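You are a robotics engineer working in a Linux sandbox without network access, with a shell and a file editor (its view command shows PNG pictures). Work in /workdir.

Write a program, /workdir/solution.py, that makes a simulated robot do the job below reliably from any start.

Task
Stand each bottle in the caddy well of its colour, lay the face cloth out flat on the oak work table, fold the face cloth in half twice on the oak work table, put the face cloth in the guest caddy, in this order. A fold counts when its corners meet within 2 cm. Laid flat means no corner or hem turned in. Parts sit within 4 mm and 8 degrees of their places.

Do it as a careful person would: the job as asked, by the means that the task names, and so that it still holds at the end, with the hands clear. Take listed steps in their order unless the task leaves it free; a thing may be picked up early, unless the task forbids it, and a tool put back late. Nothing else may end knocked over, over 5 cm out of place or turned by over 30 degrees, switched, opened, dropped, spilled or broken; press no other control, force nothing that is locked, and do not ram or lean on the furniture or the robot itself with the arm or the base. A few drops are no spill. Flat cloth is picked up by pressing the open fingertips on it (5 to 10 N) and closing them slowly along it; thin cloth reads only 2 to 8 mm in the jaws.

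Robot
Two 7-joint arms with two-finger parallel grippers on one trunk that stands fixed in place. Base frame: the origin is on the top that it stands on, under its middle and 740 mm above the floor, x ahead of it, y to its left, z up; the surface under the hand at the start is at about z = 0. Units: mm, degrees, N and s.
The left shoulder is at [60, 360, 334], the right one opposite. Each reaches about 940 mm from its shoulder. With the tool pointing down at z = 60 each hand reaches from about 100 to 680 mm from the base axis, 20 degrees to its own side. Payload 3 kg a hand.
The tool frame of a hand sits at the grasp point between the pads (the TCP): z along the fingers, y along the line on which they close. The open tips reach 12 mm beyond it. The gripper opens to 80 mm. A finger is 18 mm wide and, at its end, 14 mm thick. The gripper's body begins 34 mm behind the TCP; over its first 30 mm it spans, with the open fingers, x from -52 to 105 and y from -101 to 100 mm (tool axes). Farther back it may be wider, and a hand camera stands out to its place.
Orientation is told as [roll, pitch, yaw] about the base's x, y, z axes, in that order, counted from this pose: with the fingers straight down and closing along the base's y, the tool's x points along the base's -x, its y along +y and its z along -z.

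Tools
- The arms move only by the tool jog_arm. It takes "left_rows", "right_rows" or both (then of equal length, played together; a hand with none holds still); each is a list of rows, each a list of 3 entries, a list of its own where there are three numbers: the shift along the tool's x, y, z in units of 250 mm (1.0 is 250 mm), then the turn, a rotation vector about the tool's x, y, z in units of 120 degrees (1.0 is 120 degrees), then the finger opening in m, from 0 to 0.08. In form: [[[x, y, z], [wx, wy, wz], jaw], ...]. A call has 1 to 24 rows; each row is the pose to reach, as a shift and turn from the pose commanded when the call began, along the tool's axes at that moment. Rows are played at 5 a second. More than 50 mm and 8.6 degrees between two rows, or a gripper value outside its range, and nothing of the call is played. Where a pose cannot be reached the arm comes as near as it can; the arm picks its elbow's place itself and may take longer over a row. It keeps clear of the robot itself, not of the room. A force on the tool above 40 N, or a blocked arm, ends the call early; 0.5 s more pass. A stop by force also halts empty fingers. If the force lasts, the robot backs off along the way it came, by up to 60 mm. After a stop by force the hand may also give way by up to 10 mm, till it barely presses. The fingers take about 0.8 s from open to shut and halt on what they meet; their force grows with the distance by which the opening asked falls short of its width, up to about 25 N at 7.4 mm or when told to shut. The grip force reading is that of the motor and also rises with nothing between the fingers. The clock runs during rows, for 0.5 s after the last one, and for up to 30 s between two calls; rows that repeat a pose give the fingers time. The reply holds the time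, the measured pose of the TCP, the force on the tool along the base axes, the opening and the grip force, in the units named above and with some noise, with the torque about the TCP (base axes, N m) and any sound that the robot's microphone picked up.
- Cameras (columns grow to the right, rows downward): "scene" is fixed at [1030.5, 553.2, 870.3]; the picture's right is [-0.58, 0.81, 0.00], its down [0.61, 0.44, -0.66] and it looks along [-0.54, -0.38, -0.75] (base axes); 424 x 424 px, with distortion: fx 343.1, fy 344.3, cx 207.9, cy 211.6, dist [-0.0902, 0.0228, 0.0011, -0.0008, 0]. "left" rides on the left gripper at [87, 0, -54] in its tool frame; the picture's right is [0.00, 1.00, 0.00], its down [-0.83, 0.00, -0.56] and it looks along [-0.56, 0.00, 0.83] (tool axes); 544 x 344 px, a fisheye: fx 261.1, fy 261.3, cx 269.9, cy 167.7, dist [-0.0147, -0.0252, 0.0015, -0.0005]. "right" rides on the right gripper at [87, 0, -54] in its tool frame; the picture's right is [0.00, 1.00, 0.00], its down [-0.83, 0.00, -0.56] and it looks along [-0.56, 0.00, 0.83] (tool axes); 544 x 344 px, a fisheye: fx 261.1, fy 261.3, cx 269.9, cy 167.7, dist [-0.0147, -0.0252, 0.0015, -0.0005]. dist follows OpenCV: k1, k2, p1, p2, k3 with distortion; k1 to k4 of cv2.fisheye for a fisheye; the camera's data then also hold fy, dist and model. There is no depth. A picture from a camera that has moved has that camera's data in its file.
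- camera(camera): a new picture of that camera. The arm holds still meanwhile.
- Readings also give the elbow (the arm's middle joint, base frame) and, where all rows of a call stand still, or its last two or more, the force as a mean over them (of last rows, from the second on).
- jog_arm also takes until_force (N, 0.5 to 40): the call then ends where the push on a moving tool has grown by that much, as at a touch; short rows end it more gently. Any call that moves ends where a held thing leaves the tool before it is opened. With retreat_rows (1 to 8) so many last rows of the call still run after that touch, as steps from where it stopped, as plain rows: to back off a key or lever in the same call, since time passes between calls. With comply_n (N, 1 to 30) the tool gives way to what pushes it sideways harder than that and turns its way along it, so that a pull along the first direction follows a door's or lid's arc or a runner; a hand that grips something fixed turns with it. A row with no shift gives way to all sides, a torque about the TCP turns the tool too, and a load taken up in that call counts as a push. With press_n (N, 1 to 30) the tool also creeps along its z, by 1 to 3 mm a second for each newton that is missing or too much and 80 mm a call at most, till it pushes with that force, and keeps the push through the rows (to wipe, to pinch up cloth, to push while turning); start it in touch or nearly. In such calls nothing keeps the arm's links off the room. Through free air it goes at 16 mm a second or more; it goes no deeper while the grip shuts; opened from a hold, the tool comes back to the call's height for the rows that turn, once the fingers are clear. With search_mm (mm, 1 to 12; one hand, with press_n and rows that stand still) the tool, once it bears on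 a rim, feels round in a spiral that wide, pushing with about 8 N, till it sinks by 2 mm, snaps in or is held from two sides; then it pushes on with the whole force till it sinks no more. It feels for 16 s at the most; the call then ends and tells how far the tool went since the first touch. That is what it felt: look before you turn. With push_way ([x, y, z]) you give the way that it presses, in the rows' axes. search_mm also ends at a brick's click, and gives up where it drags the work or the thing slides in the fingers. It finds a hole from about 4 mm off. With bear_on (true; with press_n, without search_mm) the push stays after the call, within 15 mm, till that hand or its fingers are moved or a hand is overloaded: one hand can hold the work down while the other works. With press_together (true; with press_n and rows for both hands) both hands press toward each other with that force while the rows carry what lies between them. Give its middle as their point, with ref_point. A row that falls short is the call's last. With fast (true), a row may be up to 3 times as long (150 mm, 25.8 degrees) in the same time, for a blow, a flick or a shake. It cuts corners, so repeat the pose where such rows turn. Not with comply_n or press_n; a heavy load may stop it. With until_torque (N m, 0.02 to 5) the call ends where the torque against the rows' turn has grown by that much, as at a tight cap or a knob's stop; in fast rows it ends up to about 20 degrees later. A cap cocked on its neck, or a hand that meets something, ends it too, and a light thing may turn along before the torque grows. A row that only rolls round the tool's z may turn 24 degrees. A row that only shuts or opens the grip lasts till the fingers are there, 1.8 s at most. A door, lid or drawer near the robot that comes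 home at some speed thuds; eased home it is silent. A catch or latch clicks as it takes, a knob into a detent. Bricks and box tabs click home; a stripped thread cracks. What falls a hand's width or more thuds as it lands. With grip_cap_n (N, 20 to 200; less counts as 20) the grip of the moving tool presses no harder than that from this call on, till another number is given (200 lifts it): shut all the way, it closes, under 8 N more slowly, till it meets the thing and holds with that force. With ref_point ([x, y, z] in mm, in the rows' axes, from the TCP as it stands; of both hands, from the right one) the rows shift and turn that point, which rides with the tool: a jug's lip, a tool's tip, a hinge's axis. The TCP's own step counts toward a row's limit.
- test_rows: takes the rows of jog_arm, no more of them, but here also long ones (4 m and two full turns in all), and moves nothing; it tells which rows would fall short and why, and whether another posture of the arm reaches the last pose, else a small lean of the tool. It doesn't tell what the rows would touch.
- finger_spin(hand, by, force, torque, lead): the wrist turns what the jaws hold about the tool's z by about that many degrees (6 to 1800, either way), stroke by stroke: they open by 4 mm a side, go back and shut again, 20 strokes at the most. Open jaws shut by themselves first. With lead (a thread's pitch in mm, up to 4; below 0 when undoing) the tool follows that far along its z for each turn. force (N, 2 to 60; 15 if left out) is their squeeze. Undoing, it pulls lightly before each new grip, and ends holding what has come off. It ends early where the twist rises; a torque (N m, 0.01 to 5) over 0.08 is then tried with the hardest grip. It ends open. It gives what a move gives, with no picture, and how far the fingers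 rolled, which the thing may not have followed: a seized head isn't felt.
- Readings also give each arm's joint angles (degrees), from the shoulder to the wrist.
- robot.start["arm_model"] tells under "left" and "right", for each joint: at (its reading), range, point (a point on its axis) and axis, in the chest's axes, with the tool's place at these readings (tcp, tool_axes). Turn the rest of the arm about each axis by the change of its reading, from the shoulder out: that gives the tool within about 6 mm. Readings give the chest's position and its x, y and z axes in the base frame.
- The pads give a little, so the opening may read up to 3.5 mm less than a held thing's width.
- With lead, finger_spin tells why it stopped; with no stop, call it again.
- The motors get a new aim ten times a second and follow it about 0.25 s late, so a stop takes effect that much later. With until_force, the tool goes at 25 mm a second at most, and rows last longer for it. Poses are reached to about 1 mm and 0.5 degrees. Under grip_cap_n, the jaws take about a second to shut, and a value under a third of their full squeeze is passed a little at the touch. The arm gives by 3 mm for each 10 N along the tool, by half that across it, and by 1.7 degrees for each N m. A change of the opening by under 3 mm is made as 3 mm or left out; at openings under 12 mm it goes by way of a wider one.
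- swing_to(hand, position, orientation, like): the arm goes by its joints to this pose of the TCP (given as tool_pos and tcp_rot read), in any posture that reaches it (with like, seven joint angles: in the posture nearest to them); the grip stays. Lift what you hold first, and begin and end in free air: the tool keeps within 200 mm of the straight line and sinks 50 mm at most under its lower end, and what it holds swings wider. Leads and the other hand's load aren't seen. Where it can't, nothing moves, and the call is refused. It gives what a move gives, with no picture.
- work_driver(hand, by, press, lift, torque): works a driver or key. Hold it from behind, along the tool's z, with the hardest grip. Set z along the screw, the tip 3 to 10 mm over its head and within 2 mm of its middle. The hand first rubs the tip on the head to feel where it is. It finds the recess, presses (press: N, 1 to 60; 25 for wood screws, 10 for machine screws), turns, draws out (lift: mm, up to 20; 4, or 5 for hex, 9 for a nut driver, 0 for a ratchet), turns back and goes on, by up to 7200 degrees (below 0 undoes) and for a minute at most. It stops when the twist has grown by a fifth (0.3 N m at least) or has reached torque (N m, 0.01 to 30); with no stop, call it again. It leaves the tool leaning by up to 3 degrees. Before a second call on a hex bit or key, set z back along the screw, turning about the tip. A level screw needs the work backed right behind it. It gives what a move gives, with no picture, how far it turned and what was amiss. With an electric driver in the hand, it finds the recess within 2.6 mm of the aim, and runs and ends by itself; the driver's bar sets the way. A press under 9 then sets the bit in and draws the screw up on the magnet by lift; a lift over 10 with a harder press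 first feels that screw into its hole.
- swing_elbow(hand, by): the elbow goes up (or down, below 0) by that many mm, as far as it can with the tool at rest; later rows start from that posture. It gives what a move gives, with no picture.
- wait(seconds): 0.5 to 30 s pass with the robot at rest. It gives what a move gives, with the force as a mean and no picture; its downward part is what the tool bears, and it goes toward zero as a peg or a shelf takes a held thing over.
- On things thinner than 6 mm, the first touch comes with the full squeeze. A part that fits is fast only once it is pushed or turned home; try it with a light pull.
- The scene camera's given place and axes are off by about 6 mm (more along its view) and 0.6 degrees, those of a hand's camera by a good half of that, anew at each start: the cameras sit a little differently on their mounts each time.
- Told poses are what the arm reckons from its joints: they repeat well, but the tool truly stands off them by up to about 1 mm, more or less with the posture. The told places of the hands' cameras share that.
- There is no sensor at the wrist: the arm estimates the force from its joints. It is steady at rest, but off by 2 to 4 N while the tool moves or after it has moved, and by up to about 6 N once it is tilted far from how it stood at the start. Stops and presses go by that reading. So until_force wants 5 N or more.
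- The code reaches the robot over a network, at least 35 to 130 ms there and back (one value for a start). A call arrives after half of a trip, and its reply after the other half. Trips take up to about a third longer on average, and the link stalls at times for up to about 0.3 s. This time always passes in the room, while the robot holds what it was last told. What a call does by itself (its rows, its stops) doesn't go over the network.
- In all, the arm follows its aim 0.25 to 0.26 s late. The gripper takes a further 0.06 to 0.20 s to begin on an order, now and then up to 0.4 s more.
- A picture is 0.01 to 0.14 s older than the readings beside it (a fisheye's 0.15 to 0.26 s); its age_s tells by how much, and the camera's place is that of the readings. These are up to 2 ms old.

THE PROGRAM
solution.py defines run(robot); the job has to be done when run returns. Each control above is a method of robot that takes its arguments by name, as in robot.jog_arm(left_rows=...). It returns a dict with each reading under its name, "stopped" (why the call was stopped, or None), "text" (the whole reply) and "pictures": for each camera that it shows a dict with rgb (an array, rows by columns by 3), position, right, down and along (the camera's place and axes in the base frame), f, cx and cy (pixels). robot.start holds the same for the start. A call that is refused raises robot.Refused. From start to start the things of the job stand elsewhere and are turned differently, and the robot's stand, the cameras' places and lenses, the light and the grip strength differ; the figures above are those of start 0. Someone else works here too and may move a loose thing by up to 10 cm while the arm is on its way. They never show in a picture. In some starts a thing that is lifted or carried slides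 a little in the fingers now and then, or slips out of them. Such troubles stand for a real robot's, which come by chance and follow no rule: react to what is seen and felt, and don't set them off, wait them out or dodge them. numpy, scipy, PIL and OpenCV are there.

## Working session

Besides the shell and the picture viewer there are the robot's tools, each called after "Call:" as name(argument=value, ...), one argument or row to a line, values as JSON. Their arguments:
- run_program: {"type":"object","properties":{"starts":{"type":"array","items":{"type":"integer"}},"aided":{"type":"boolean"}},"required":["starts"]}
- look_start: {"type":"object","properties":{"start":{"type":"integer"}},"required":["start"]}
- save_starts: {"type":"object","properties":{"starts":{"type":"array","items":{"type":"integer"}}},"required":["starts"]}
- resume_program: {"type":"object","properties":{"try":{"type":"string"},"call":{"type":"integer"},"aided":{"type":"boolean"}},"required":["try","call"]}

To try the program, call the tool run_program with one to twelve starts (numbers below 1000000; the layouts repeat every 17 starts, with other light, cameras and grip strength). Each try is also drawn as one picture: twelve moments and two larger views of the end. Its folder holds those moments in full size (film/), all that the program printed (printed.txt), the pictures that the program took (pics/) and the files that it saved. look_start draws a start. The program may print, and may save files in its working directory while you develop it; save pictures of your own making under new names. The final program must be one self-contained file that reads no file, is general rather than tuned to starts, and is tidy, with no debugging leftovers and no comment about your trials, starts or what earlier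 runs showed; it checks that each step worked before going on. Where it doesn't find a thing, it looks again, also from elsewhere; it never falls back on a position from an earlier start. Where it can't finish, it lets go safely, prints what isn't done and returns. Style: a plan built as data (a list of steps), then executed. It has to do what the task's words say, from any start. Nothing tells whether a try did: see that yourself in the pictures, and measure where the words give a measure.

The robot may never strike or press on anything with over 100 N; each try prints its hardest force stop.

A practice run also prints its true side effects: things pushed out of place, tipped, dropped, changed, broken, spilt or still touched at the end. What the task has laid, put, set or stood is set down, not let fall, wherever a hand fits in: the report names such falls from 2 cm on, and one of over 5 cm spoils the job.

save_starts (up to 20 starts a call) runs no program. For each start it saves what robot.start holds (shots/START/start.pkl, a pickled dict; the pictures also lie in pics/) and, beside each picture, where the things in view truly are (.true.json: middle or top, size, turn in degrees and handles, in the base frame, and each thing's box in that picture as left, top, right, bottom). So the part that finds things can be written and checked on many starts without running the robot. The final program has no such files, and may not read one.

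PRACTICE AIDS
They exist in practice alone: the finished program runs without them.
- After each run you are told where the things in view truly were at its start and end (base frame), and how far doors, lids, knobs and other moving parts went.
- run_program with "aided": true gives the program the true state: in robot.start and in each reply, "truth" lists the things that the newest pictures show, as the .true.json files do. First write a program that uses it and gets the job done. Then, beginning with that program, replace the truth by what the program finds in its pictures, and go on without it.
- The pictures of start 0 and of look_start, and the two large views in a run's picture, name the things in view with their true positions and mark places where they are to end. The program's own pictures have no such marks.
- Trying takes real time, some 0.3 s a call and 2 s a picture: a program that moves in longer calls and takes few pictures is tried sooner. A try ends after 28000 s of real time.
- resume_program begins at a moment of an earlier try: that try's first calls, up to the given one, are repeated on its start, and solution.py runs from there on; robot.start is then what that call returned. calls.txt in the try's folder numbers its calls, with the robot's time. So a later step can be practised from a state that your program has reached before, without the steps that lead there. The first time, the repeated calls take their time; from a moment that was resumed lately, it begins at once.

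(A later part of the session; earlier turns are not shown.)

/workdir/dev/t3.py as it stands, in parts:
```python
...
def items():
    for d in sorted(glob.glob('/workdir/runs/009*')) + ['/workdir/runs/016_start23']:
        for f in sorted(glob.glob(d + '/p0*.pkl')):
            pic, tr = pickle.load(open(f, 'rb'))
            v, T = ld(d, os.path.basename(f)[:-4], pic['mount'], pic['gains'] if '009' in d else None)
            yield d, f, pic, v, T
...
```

Call:
run_program(
  starts=[424,425,426,427,428,429,430,431,432,433,434,435],
)

```text
start 424: the program ran to its end; ended at 363 s after 186 calls; force stops 0; side effects: none; picture: runs/055_start424/film.png
truly, at the start (base frame, mm): after sun bottle middle [306.0, 375.0, 44.0], turned -101.0 degrees; bath foam bottle middle [388.0, 257.0, 44.0], turned -92.0 degrees; hand wash bottle middle [454.0, 372.0, 39.0], turned -108.0 degrees; bath salts bottle middle [308.0, 255.0, 37.0], turned -74.0 degrees; shampoo bottle middle [347.0, 316.0, 44.0], turned -65.0 degrees; face cloth middle [375.0, -4.0, 12.0], its own corners [[428.0, 112.0, 3.0], [343.0, 164.0, 3.0], [288.0, -119.0, 10.0], [407.0, -171.0, 3.0]], 42% lying open; oak work table top [303.0, 0.0, 0.0], turned -90.0 degrees; guest caddy top [291.0, -325.0, 5.0], turned -90.0 degrees; toiletries tray middle [347.0, 316.0, 6.0], turned -89.0 degrees; yellow t-shirt middle [591.0, -371.0, 32.0], its own corners (two of the hem, then the upper outer ends) [[512.0, -375.0, 1.0], [584.0, -367.0, 1.0], [640.0, -469.0, 1.0], [536.0, -294.0, 1.0]], the middle of its top edge [675.0, -393.0, 5.0], 20% lying open
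truly, at the end (base frame, mm): after sun bottle middle [446.0, -237.0, 44.0], turned -101.0 degrees; bath foam bottle middle [446.0, -281.0, 44.0], turned -92.0 degrees; hand wash bottle middle [446.0, -324.0, 44.0], turned -142.0 degrees; bath salts bottle middle [446.0, -370.0, 37.0], turned -74.0 degrees; shampoo bottle middle [446.0, -413.0, 44.0], turned -65.0 degrees; face cloth middle [289.0, -320.0, 19.0], its own corners [[220.0, -258.0, 8.0], [229.0, -243.0, 14.0], [222.0, -248.0, 16.0], [218.0, -252.0, 27.0]], 25% lying open; oak work table top [303.0, 0.0, 0.0], turned -90.0 degrees; guest caddy top [291.0, -325.0, 5.0], turned -90.0 degrees; yellow t-shirt middle [591.0, -371.0, 32.0], its own corners (two of the hem, then the upper outer ends) [[512.0, -375.0, 1.0], [584.0, -367.0, 1.0], [640.0, -469.0, 1.0], [536.0, -294.0, 1.0]], the middle of its top edge [675.0, -393.0, 5.0], 20% lying open; guest caddy middle [328.0, -325.0, 14.0], turned -90.0 degrees; toiletries tray middle [347.0, 316.0, 6.0], turned -89.0 degrees
The job is done.

start 425: the program ran to its end; ended at 391 s after 203 calls; force stops 0; side effects: none; picture: runs/055_start425/film.png
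truly, at the start (base frame, mm): after sun bottle middle [363.0, 375.0, 44.0], turned -102.0 degrees; bath foam bottle middle [443.0, 255.0, 44.0], turned -93.0 degrees; hand wash bottle middle [504.0, 411.0, 39.0], turned 60.0 degrees; bath salts bottle middle [363.0, 255.0, 37.0], turned -75.0 degrees; shampoo bottle middle [403.0, 315.0, 44.0], turned -66.0 degrees; face cloth middle [416.0, -17.0, 12.0], its own corners [[471.0, 97.0, 3.0], [387.0, 151.0, 3.0], [327.0, -131.0, 10.0], [445.0, -185.0, 3.0]], 43% lying open; oak work table top [353.0, 0.0, 0.0], turned -90.0 degrees; guest caddy top [340.0, -325.0, 5.0], turned -90.0 degrees; toiletries tray middle [403.0, 315.0, 6.0], turned -90.0 degrees; yellow t-shirt middle [641.0, -371.0, 32.0], its own corners (two of the hem, then the upper outer ends) [[562.0, -376.0, 1.0], [634.0, -367.0, 1.0], [690.0, -469.0, 1.0], [586.0, -294.0, 1.0]], the middle of its top edge [725.0, -393.0, 5.0], 20% lying open
truly, at the end (base frame, mm): after sun bottle middle [496.0, -237.0, 44.0], turned -136.0 degrees; bath foam bottle middle [496.0, -281.0, 44.0], turned -94.0 degrees; hand wash bottle middle [497.0, -324.0, 44.0], turned 22.0 degrees; bath salts bottle middle [497.0, -369.0, 37.0], turned -75.0 degrees; shampoo bottle middle [496.0, -413.0, 44.0], turned -66.0 degrees; face cloth middle [338.0, -325.0, 19.0], its own corners [[270.0, -252.0, 8.0], [273.0, -251.0, 14.0], [275.0, -247.0, 19.0], [271.0, -258.0, 27.0]], 25% lying open; oak work table top [353.0, 0.0, 0.0], turned -90.0 degrees; guest caddy top [340.0, -325.0, 5.0], turned -90.0 degrees; guest caddy middle [378.0, -325.0, 14.0], turned -90.0 degrees; yellow t-shirt middle [641.0, -371.0, 32.0], its own corners (two of the hem, then the upper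 outer ends) [[562.0, -376.0, 1.0], [634.0, -367.0, 1.0], [690.0, -469.0, 1.0], [586.0, -294.0, 1.0]], the middle of its top edge [725.0, -393.0, 5.0], 20% lying open; toiletries tray middle [403.0, 315.0, 6.0], turned -90.0 degrees
The job is done.

start 426: the program ran to its end; ended at 433 s after 216 calls; force stops 0; side effects: none; picture: runs/055_start426/film.png
truly, at the start (base frame, mm): after sun bottle middle [333.0, 292.0, 44.0], turned -104.0 degrees; bath foam bottle middle [408.0, 169.0, 44.0], turned -95.0 degrees; hand wash bottle middle [413.0, 289.0, 44.0], turned -86.0 degrees; bath salts bottle middle [328.0, 172.0, 37.0], turned -77.0 degrees; shampoo bottle middle [371.0, 231.0, 44.0], turned -68.0 degrees; face cloth middle [306.0, -154.0, 14.0], its own corners [[365.0, -41.0, 3.0], [281.0, 13.0, 3.0], [215.0, -264.0, 11.0], [313.0, -313.0, 35.0]], 41% lying open; oak work table top [303.0, -100.0, 0.0], turned -90.0 degrees; guest caddy top [291.0, -425.0, 5.0], turned -90.0 degrees; toiletries tray middle [371.0, 231.0, 6.0], turned -92.0 degrees
truly, at the end (base frame, mm): after sun bottle middle [447.0, -336.0, 44.0], turned -104.0 degrees; bath foam bottle middle [446.0, -380.0, 44.0], turned -95.0 degrees; hand wash bottle middle [447.0, -425.0, 44.0], turned -129.0 degrees; bath salts bottle middle [447.0, -469.0, 37.0], turned -79.0 degrees; shampoo bottle middle [447.0, -513.0, 44.0], turned -68.0 degrees; face cloth middle [289.0, -422.0, 18.0], its own corners [[226.0, -348.0, 8.0], [219.0, -346.0, 16.0], [217.0, -350.0, 20.0], [225.0, -358.0, 27.0]], 26% lying open; oak work table top [303.0, -100.0, 0.0], turned -90.0 degrees; guest caddy top [290.0, -425.0, 5.0], turned -90.0 degrees; guest caddy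 middle [328.0, -425.0, 14.0], turned -90.0 degrees; yellow t-shirt middle [591.0, -471.0, 32.0], its own corners (two of the hem, then the upper outer ends) [[512.0, -475.0, 1.0], [584.0, -467.0, 1.0], [640.0, -569.0, 1.0], [536.0, -394.0, 1.0]], the middle of its top edge [675.0, -493.0, 5.0], 20% lying open
stand bottle 5 of 5 in its well: it slipped out of the fingers
The job is done.

start 427: the program ran to its end; ended at 382 s after 195 calls; force stops 0; side effects: none; picture: runs/055_start427/film.png
truly, at the start (base frame, mm): after sun bottle middle [377.0, 324.0, 44.0], turned -103.0 degrees; bath foam bottle middle [455.0, 202.0, 44.0], turned -94.0 degrees; hand wash bottle middle [481.0, 394.0, 39.0], turned -160.0 degrees; bath salts bottle middle [375.0, 204.0, 37.0], turned -76.0 degrees; shampoo bottle middle [416.0, 263.0, 44.0], turned -67.0 degrees; face cloth middle [364.0, -104.0, 14.0], its own corners [[428.0, 6.0, 3.0], [347.0, 65.0, 3.0], [267.0, -209.0, 11.0], [363.0, -264.0, 36.0]], 42% lying open; oak work table top [353.0, -50.0, 0.0], turned -90.0 degrees; guest caddy top [341.0, -375.0, 5.0], turned -90.0 degrees; toiletries tray middle [416.0, 263.0, 6.0], turned -91.0 degrees; guest caddy middle [378.0, -375.0, 14.0], turned -90.0 degrees; yellow t-shirt middle [641.0, -421.0, 32.0], its own corners (two of the hem, then the upper outer ends) [[562.0, -425.0, 1.0], [634.0, -417.0, 1.0], [690.0, -519.0, 1.0], [586.0, -344.0, 1.0]], the middle of its top edge [725.0, -443.0, 5.0], 20% lying open
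truly, at the end (base frame, mm): after sun bottle middle [496.0, -287.0, 44.0], turned -103.0 degrees; bath foam bottle middle [496.0, -332.0, 44.0], turned -94.0 degrees; hand wash bottle middle [497.0, -374.0, 44.0], turned 163.0 degrees; bath salts bottle middle [496.0, -420.0, 37.0], turned -76.0 degrees; shampoo bottle middle [497.0, -464.0, 44.0], turned -67.0 degrees; face cloth middle [337.0, -379.0, 19.0], its own corners [[261.0, -310.0, 8.0], [268.0, -312.0, 14.0], [264.0, -308.0, 19.0], [264.0, -321.0, 27.0]], 25% lying open; oak work table top [353.0, -50.0, 0.0], turned -90.0 degrees; guest caddy top [341.0, -375.0, 5.0], turned -90.0 degrees; guest caddy middle [378.0, -375.0, 14.0], turned -90.0 degrees; yellow t-shirt middle [641.0, -421.0, 32.0], its own corners (two of the hem, then the upper outer ends) [[562.0, -425.0, 1.0], [634.0, -417.0, 1.0], [690.0, -519.0, 1.0], [586.0, -344.0, 1.0]], the middle of its top edge [725.0, -443.0, 5.0], 20% lying open
The job is done.

start 428: the program ran to its end; ended at 374 s after 188 calls; force stops 0; side effects: none; picture: runs/055_start428/film.png
truly, at the start (base frame, mm): after sun bottle middle [311.0, 320.0, 44.0], turned -100.0 degrees; bath foam bottle middle [396.0, 203.0, 44.0], turned -91.0 degrees; hand wash bottle middle [405.0, 411.0, 39.0], turned -153.0 degrees; bath salts bottle middle [316.0, 200.0, 37.0], turned -73.0 degrees; shampoo bottle middle [354.0, 262.0, 44.0], turned -64.0 degrees; face cloth middle [315.0, -39.0, 12.0], its own corners [[377.0, 72.0, 3.0], [297.0, 131.0, 3.0], [218.0, -146.0, 10.0], [332.0, -209.0, 3.0]], 42% lying open; oak work table top [303.0, -50.0, 0.0], turned -90.0 degrees; guest caddy top [290.0, -375.0, 5.0], turned -90.0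 degrees; toiletries tray middle [354.0, 262.0, 6.0], turned -88.0 degrees
truly, at the end (base frame, mm): after sun bottle middle [446.0, -287.0, 44.0], turned -100.0 degrees; bath foam bottle middle [447.0, -331.0, 44.0], turned -90.0 degrees; hand wash bottle middle [446.0, -375.0, 44.0], turned 167.0 degrees; bath salts bottle middle [445.0, -419.0, 37.0], turned -73.0 degrees; shampoo bottle middle [447.0, -463.0, 44.0], turned -64.0 degrees; face cloth middle [288.0, -371.0, 19.0], its own corners [[218.0, -304.0, 8.0], [223.0, -297.0, 13.0], [221.0, -293.0, 18.0], [218.0, -305.0, 27.0]], 26% lying open; oak work table top [303.0, -50.0, 0.0], turned -90.0 degrees; guest caddy top [290.0, -375.0, 5.0], turned -90.0 degrees; guest caddy middle [328.0, -375.0, 14.0], turned -90.0 degrees; yellow t-shirt middle [591.0, -421.0, 32.0], its own corners (two of the hem, then the upper outer ends) [[512.0, -426.0, 1.0], [584.0, -417.0, 1.0], [640.0, -519.0, 1.0], [536.0, -344.0, 1.0]], the middle of its top edge [675.0, -443.0, 5.0], 20% lying open
The job is done.

start 429: the program ran to its end; ended at 381 s after 191 calls; force stops 0; side effects: none; picture: runs/055_start429/film.png
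truly, at the start (base frame, mm): after sun bottle middle [363.0, 275.0, 44.0], turned -102.0 degrees; bath foam bottle middle [443.0, 155.0, 44.0], turned -93.0 degrees; hand wash bottle middle [462.0, 367.0, 39.0], turned -19.0 degrees; bath salts bottle middle [363.0, 155.0, 37.0], turned -75.0 degrees; shampoo bottle middle [403.0, 215.0, 44.0], turned -66.0 degrees; face cloth middle [411.0, -97.0, 12.0], its own corners [[455.0, 22.0, 3.0], [367.0, 68.0, 3.0], [332.0, -218.0, 10.0], [455.0, -262.0, 3.0]], 43% lying open; oak work table top [353.0, -100.0, 0.0], turned -90.0 degrees; guest caddy top [341.0, -425.0, 5.0], turned -90.0 degrees; toiletries tray middle [403.0, 215.0, 6.0], turned -90.0 degrees; yellow t-shirt middle [641.0, -471.0, 32.0], its own corners (two of the hem, then the upper outer ends) [[562.0, -475.0, 1.0], [634.0, -467.0, 1.0], [690.0, -569.0, 1.0], [586.0, -394.0, 1.0]], the middle of its top edge [725.0, -493.0, 5.0], 20% lying open
truly, at the end (base frame, mm): after sun bottle middle [496.0, -337.0, 44.0], turned -102.0 degrees; bath foam bottle middle [496.0, -382.0, 44.0], turned -93.0 degrees; hand wash bottle middle [497.0, -424.0, 44.0], turned -52.0 degrees; bath salts bottle middle [497.0, -468.0, 37.0], turned -75.0 degrees; shampoo bottle middle [496.0, -513.0, 44.0], turned -66.0 degrees; face cloth middle [341.0, -416.0, 20.0], its own corners [[272.0, -336.0, 8.0], [278.0, -348.0, 14.0], [280.0, -340.0, 19.0], [278.0, -352.0, 27.0]], 24% lying open; oak work table top [353.0, -100.0, 0.0], turned -90.0 degrees; guest caddy top [341.0, -425.0, 5.0], turned -90.0 degrees; guest caddy middle [378.0, -425.0, 14.0], turned -90.0 degrees; yellow t-shirt middle [641.0, -471.0, 32.0], its own corners (two of the hem, then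 the upper outer ends) [[562.0, -475.0, 1.0], [634.0, -467.0, 1.0], [690.0, -569.0, 1.0], [586.0, -394.0, 1.0]], the middle of its top edge [725.0, -493.0, 5.0], 20% lying open
The job is done.

start 430: the program ran to its end; ended at 386 s after 189 calls; force stops 0; side effects: none; picture: runs/055_start430/film.png
truly, at the start (base frame, mm): after sun bottle middle [371.0, 324.0, 44.0], turned -102.0 degrees; bath foam bottle middle [452.0, 205.0, 44.0], turned -93.0 degrees; hand wash bottle middle [440.0, 418.0, 39.0], turned 127.0 degrees; bath salts bottle middle [372.0, 204.0, 37.0], turned -75.0 degrees; shampoo bottle middle [411.0, 264.0, 44.0], turned -66.0 degrees; face cloth middle [344.0, -18.0, 12.0], its own corners [[411.0, 89.0, 3.0], [333.0, 152.0, 3.0], [242.0, -121.0, 10.0], [354.0, -189.0, 3.0]], 43% lying open; oak work table top [353.0, -50.0, 0.0], turned -90.0 degrees; guest caddy top [340.0, -375.0, 5.0], turned -90.0 degrees; toiletries tray middle [411.0, 264.0, 6.0], turned -90.0 degrees
truly, at the end (base frame, mm): after sun bottle middle [496.0, -288.0, 44.0], turned -101.0 degrees; bath foam bottle middle [497.0, -331.0, 44.0], turned -93.0 degrees; hand wash bottle middle [496.0, -374.0, 44.0], turned 85.0 degrees; bath salts bottle middle [495.0, -420.0, 37.0], turned -75.0 degrees; shampoo bottle middle [497.0, -464.0, 44.0], turned -65.0 degrees; face cloth middle [345.0, -374.0, 18.0], its own corners [[283.0, -291.0, 8.0], [291.0, -289.0, 13.0], [291.0, -290.0, 19.0], [286.0, -301.0, 28.0]], 25% lying open; oak work table top [353.0, -50.0, 0.0], turned -90.0 degrees; guest caddy top [340.0, -375.0, 5.0], turned -90.0 degrees; guest caddy middle [378.0, -375.0, 14.0], turned -90.0 degrees; yellow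 t-shirt middle [641.0, -421.0, 32.0], its own corners (two of the hem, then the upper outer ends) [[562.0, -426.0, 1.0], [634.0, -417.0, 1.0], [690.0, -519.0, 1.0], [586.0, -344.0, 1.0]], the middle of its top edge [725.0, -443.0, 5.0], 20% lying open
The job is done.

start 431: the program ran to its end; ended at 470 s after 230 calls; force stops 0; side effects: none; picture: runs/055_start431/film.png
truly, at the start (base frame, mm): after sun bottle middle [363.0, 325.0, 44.0], turned -102.0 degrees; bath foam bottle middle [443.0, 205.0, 44.0], turned -93.0 degrees; hand wash bottle middle [492.0, 422.0, 39.0], turned -167.0 degrees; bath salts bottle middle [363.0, 205.0, 37.0], turned -75.0 degrees; shampoo bottle middle [403.0, 265.0, 44.0], turned -66.0 degrees; face cloth middle [376.0, -90.0, 12.0], its own corners [[428.0, 26.0, 3.0], [343.0, 78.0, 3.0], [289.0, -205.0, 10.0], [402.0, -256.0, 6.0]], 42% lying open; oak work table top [353.0, -50.0, 0.0], turned -90.0 degrees; guest caddy top [340.0, -375.0, 5.0], turned -90.0 degrees; toiletries tray middle [403.0, 265.0, 6.0], turned -90.0 degrees
truly, at the end (base frame, mm): after sun bottle middle [497.0, -286.0, 44.0], turned -102.0 degrees; bath foam bottle middle [497.0, -330.0, 44.0], turned -81.0 degrees; hand wash bottle middle [496.0, -374.0, 44.0], turned 157.0 degrees; bath salts bottle middle [496.0, -419.0, 37.0], turned -81.0 degrees; shampoo bottle middle [497.0, -463.0, 44.0], turned -66.0 degrees; face cloth middle [337.0, -373.0, 19.0], its own corners [[266.0, -298.0, 8.0], [268.0, -298.0, 16.0], [268.0, -304.0, 21.0], [269.0, -309.0, 27.0]], 24% lying open; oak work table top [353.0, -50.0, 0.0], turned -90.0 degrees; guest caddy top [340.0, -375.0, 5.0], turned -90.0 degrees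; guest caddy middle [378.0, -375.0, 14.0], turned -90.0 degrees; yellow t-shirt middle [641.0, -421.0, 32.0], its own corners (two of the hem, then the upper outer ends) [[562.0, -425.0, 1.0], [634.0, -417.0, 1.0], [690.0, -519.0, 1.0], [586.0, -344.0, 1.0]], the middle of its top edge [725.0, -443.0, 5.0], 20% lying open
stand bottle 2 of 5 in its well: it slipped out of the fingers
stand bottle 5 of 5 in its well: it slipped out of the fingers
The job is done.

start 432: the program ran to its end; ended at 373 s after 183 calls; force stops 0; side effects: none; picture: runs/055_start432/film.png
truly, at the start (base frame, mm): after sun bottle middle [313.0, 275.0, 44.0], turned -102.0 degrees; bath foam bottle middle [393.0, 155.0, 44.0], turned -93.0 degrees; hand wash bottle middle [385.0, 368.0, 39.0], turned 127.0 degrees; bath salts bottle middle [313.0, 155.0, 37.0], turned -75.0 degrees; shampoo bottle middle [353.0, 215.0, 44.0], turned -66.0 degrees; face cloth middle [337.0, -141.0, 12.0], its own corners [[389.0, -25.0, 3.0], [303.0, 26.0, 3.0], [252.0, -257.0, 10.0], [365.0, -306.0, 6.0]], 42% lying open; oak work table top [303.0, -100.0, 0.0], turned -90.0 degrees; guest caddy top [290.0, -425.0, 5.0], turned -90.0 degrees; toiletries tray middle [353.0, 215.0, 6.0], turned -90.0 degrees; yellow t-shirt middle [591.0, -471.0, 32.0], its own corners (two of the hem, then the upper outer ends) [[512.0, -476.0, 1.0], [584.0, -467.0, 1.0], [640.0, -569.0, 1.0], [536.0, -394.0, 1.0]], the middle of its top edge [675.0, -493.0, 5.0], 20% lying open; guest caddy middle [328.0, -425.0, 14.0], turned -90.0 degrees
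truly, at the end (base frame, mm): after sun bottle middle [445.0, -337.0, 44.0], turned -102.0 degrees; bath foam bottle middle [446.0, -381.0, 44.0], turned -93.0 degrees; hand wash bottle middle [446.0, -424.0, 44.0], turned 94.0 degrees; bath salts bottle middle [446.0, -470.0, 37.0], turned -75.0 degrees; shampoo bottle middle [447.0, -513.0, 44.0], turned -66.0 degrees; face cloth middle [290.0, -422.0, 18.0], its own corners [[224.0, -357.0, 8.0], [225.0, -347.0, 16.0], [216.0, -353.0, 16.0], [217.0, -357.0, 27.0]], 26% lying open; oak work table top [303.0, -100.0, 0.0], turned -90.0 degrees; guest caddy top [290.0, -425.0, 5.0], turned -90.0 degrees; guest caddy middle [328.0, -425.0, 14.0], turned -90.0 degrees; yellow t-shirt middle [591.0, -471.0, 32.0], its own corners (two of the hem, then the upper outer ends) [[512.0, -476.0, 1.0], [584.0, -467.0, 1.0], [640.0, -569.0, 1.0], [536.0, -394.0, 1.0]], the middle of its top edge [675.0, -493.0, 5.0], 20% lying open
The job is done.

start 433: the program ran to its end; ended at 362 s after 180 calls; force stops 0; side effects: none; picture: runs/055_start433/film.png
truly, at the start (base frame, mm): after sun bottle middle [381.0, 283.0, 44.0], turned -106.0 degrees; bath foam bottle middle [452.0, 158.0, 44.0], turned -97.0 degrees; hand wash bottle middle [438.0, 283.0, 44.0], turned 102.0 degrees; bath salts bottle middle [373.0, 164.0, 37.0], turned -79.0 degrees; shampoo bottle middle [417.0, 221.0, 44.0], turned -70.0 degrees; face cloth middle [378.0, -87.0, 12.0], its own corners [[429.0, 29.0, 3.0], [344.0, 80.0, 4.0], [292.0, -203.0, 10.0], [412.0, -254.0, 3.0]], 43% lying open; oak work table top [353.0, -100.0, 0.0], turned -90.0 degrees; guest caddy top [340.0, -425.0, 5.0], turned -90.0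 degrees; toiletries tray middle [417.0, 221.0, 6.0], turned -94.0 degrees; yellow t-shirt middle [641.0, -471.0, 32.0], its own corners (two of the hem, then the upper outer ends) [[562.0, -476.0, 1.0], [634.0, -467.0, 1.0], [690.0, -569.0, 1.0], [586.0, -394.0, 1.0]], the middle of its top edge [725.0, -493.0, 5.0], 20% lying open
truly, at the end (base frame, mm): after sun bottle middle [496.0, -338.0, 44.0], turned -66.0 degrees; bath foam bottle middle [497.0, -380.0, 44.0], turned -98.0 degrees; hand wash bottle middle [496.0, -425.0, 44.0], turned 101.0 degrees; bath salts bottle middle [496.0, -470.0, 37.0], turned -79.0 degrees; shampoo bottle middle [496.0, -513.0, 44.0], turned -70.0 degrees; face cloth middle [339.0, -421.0, 18.0], its own corners [[260.0, -349.0, 8.0], [270.0, -350.0, 16.0], [275.0, -350.0, 21.0], [263.0, -357.0, 27.0]], 26% lying open; oak work table top [353.0, -100.0, 0.0], turned -90.0 degrees; guest caddy top [340.0, -425.0, 5.0], turned -90.0 degrees; guest caddy middle [378.0, -425.0, 14.0], turned -90.0 degrees; yellow t-shirt middle [641.0, -471.0, 32.0], its own corners (two of the hem, then the upper outer ends) [[562.0, -476.0, 1.0], [634.0, -467.0, 1.0], [690.0, -569.0, 1.0], [586.0, -394.0, 1.0]], the middle of its top edge [725.0, -493.0, 5.0], 20% lying open
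The job is done.

start 434: the program ran to its end; ended at 349 s after 178 calls; force stops 0; side effects: none; picture: runs/055_start434/film.png
truly, at the start (base frame, mm): after sun bottle middle [313.0, 275.0, 44.0], turned -102.0 degrees; bath foam bottle middle [393.0, 155.0, 44.0], turned -93.0 degrees; hand wash bottle middle [454.0, 292.0, 39.0], turned 46.0 degrees; bath salts bottle middle [313.0, 155.0, 37.0], turned -75.0 degrees; shampoo bottle middle [353.0, 215.0, 44.0], turned -66.0 degrees; face cloth middle [322.0, -113.0, 12.0], its own corners [[381.0, -1.0, 3.0], [299.0, 55.0, 4.0], [228.0, -224.0, 10.0], [344.0, -283.0, 3.0]], 43% lying open; oak work table top [303.0, -100.0, 0.0], turned -90.0 degrees; guest caddy top [290.0, -425.0, 5.0], turned -90.0 degrees; toiletries tray middle [353.0, 215.0, 6.0], turned -90.0 degrees; yellow t-shirt middle [591.0, -471.0, 32.0], its own corners (two of the hem, then the upper outer ends) [[512.0, -476.0, 1.0], [584.0, -467.0, 1.0], [640.0, -569.0, 1.0], [536.0, -394.0, 1.0]], the middle of its top edge [675.0, -493.0, 5.0], 20% lying open; guest caddy middle [328.0, -425.0, 14.0], turned -90.0 degrees
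truly, at the end (base frame, mm): after sun bottle middle [446.0, -337.0, 44.0], turned -102.0 degrees; bath foam bottle middle [446.0, -380.0, 44.0], turned -93.0 degrees; hand wash bottle middle [447.0, -425.0, 44.0], turned 46.0 degrees; bath salts bottle middle [446.0, -469.0, 37.0], turned -75.0 degrees; shampoo bottle middle [446.0, -513.0, 44.0], turned -66.0 degrees; face cloth middle [285.0, -416.0, 18.0], its own corners [[209.0, -359.0, 8.0], [208.0, -347.0, 12.0], [207.0, -352.0, 18.0], [212.0, -359.0, 26.0]], 26% lying open; oak work table top [303.0, -100.0, 0.0], turned -90.0 degrees; guest caddy top [290.0, -425.0, 5.0], turned -90.0 degrees; guest caddy middle [328.0, -425.0, 14.0], turned -90.0 degrees; yellow t-shirt middle [591.0, -471.0, 32.0], its own corners (two of the hem, then the upper outer ends) [[512.0, -476.0, 1.0], [584.0, -467.0, 1.0], [640.0, -569.0, 1.0], [536.0, -394.0, 1.0]], the middle of its top edge [675.0, -493.0, 5.0], 20% lying open
The job is done.

start 435: the program ran to its end; ended at 456 s after 231 calls; force stops 0; side effects: none; picture: runs/055_start435/film.png
truly, at the start (base frame, mm): after sun bottle middle [320.0, 273.0, 44.0], turned -98.0 degrees; bath foam bottle middle [408.0, 158.0, 44.0], turned -89.0 degrees; hand wash bottle middle [403.0, 367.0, 39.0], turned -107.0 degrees; bath salts bottle middle [328.0, 153.0, 37.0], turned -71.0 degrees; shampoo bottle middle [364.0, 216.0, 44.0], turned -62.0 degrees; face cloth middle [323.0, -108.0, 12.0], its own corners [[375.0, 8.0, 3.0], [290.0, 60.0, 3.0], [236.0, -223.0, 10.0], [356.0, -275.0, 3.0]], 43% lying open; oak work table top [303.0, -100.0, 0.0], turned -90.0 degrees; guest caddy top [291.0, -425.0, 5.0], turned -90.0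 degrees; toiletries tray middle [364.0, 216.0, 6.0], turned -86.0 degrees
truly, at the end (base frame, mm): after sun bottle middle [446.0, -337.0, 44.0], turned -98.0 degrees; bath foam bottle middle [446.0, -381.0, 44.0], turned -89.0 degrees; hand wash bottle middle [446.0, -424.0, 44.0], turned -84.0 degrees; bath salts bottle middle [446.0, -469.0, 37.0], turned -71.0 degrees; shampoo bottle middle [447.0, -513.0, 44.0], turned -62.0 degrees; face cloth middle [291.0, -416.0, 19.0], its own corners [[224.0, -336.0, 8.0], [228.0, -348.0, 15.0], [232.0, -339.0, 19.0], [228.0, -346.0, 29.0]], 25% lying open; oak work table top [303.0, -100.0, 0.0], turned -90.0 degrees; guest caddy top [290.0, -425.0, 5.0], turned -90.0 degrees; guest caddy middle [328.0, -425.0, 14.0], turned -90.0 degrees; yellow t-shirt middle [591.0, -471.0, 32.0], its own corners (two of the hem, then the upper outer ends) [[512.0, -475.0, 1.0], [584.0, -467.0, 1.0], [640.0, -569.0, 1.0], [536.0, -394.0, 1.0]], the middle of its top edge [675.0, -493.0, 5.0], 20% lying open
stand bottle 5 of 5 in its well: it slipped out of the fingers
The job is done.
```

```bash
cd /workdir; python3 - <<'EOF'
import numpy as np
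C={424:[[220,-258,8],[229,-243,14],[222,-248,16],[218,-252,27]],
425:[[270,-252,8],[273,-251,14],[275,-247,19],[271,-258,27]],
426:[[226,-348,8],[219,-346,16],[217,-350,20],[225,-358,27]],
427:[[261,-310,8],[268,-312,14],[264,-308,19],[264,-321,27]],
428:[[218,-304,8],[223,-297,13],[221,-293,18],[218,-305,27]],
429:[[272,-336,8],[278,-348,14],[280,-340,19],[278,-352,27]],
430:[[283,-291,8],[291,-289,13],[291,-290,19],[286,-301,28]],
431:[[266,-298,8],[268,-298,16],[268,-304,21],[269,-309,27]],
432:[[224,-357,8],[225,-347,16],[216,-353,16],[217,-357,27]],
433:[[260,-349,8],[270,-350,16],[275,-350,21],[263,-357,27]],
434:[[209,-359,8],[208,-347,12],[207,-352,18],[212,-359,26]],
435:[[224,-336,8],[228,-348,15],[232,-339,19],[228,-346,29]]}
for k,c in C.items():
    c=np.array(c,float); d=c[:,None]-c
    print(k, 'xy max %.1f'%np.linalg.norm(d[...,:2],axis=2).max(), ' 3D max %.1f'%np.linalg.norm(d,axis=2).max(), '3D pairs', [round(float(np.linalg.norm(d[a,b]))) for a,b in ((0,1),(1,2),(2,3),(3,0))])
EOF
ls runs/055_start424
```

```text
424 xy max 17.5  3D max 20.0 3D pairs [18, 9, 12, 20]
425 xy max 11.7  3D max 19.9 3D pairs [7, 7, 14, 20]
426 xy max 13.4  3D max 21.5 3D pairs [11, 6, 13, 21]
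427 xy max 13.0  3D max 22.2 3D pairs [9, 8, 15, 22]
428 xy max 12.4  3D max 19.0 3D pairs [10, 7, 15, 19]
429 xy max 17.1  3D max 25.6 3D pairs [15, 10, 15, 26]
430 xy max 13.0  3D max 22.6 3D pairs [10, 6, 15, 23]
431 xy max 11.4  3D max 22.2 3D pairs [8, 8, 8, 22]
432 xy max 12.8  3D max 20.2 3D pairs [13, 11, 12, 20]
433 xy max 15.0  3D max 20.8 3D pairs [13, 7, 15, 21]
434 xy max 12.6  3D max 18.9 3D pairs [13, 8, 12, 18]
435 xy max 12.6  3D max 23.6 3D pairs [14, 11, 13, 24]
calls.txt
film
film.png
pics
printed.txt
solution.py
```

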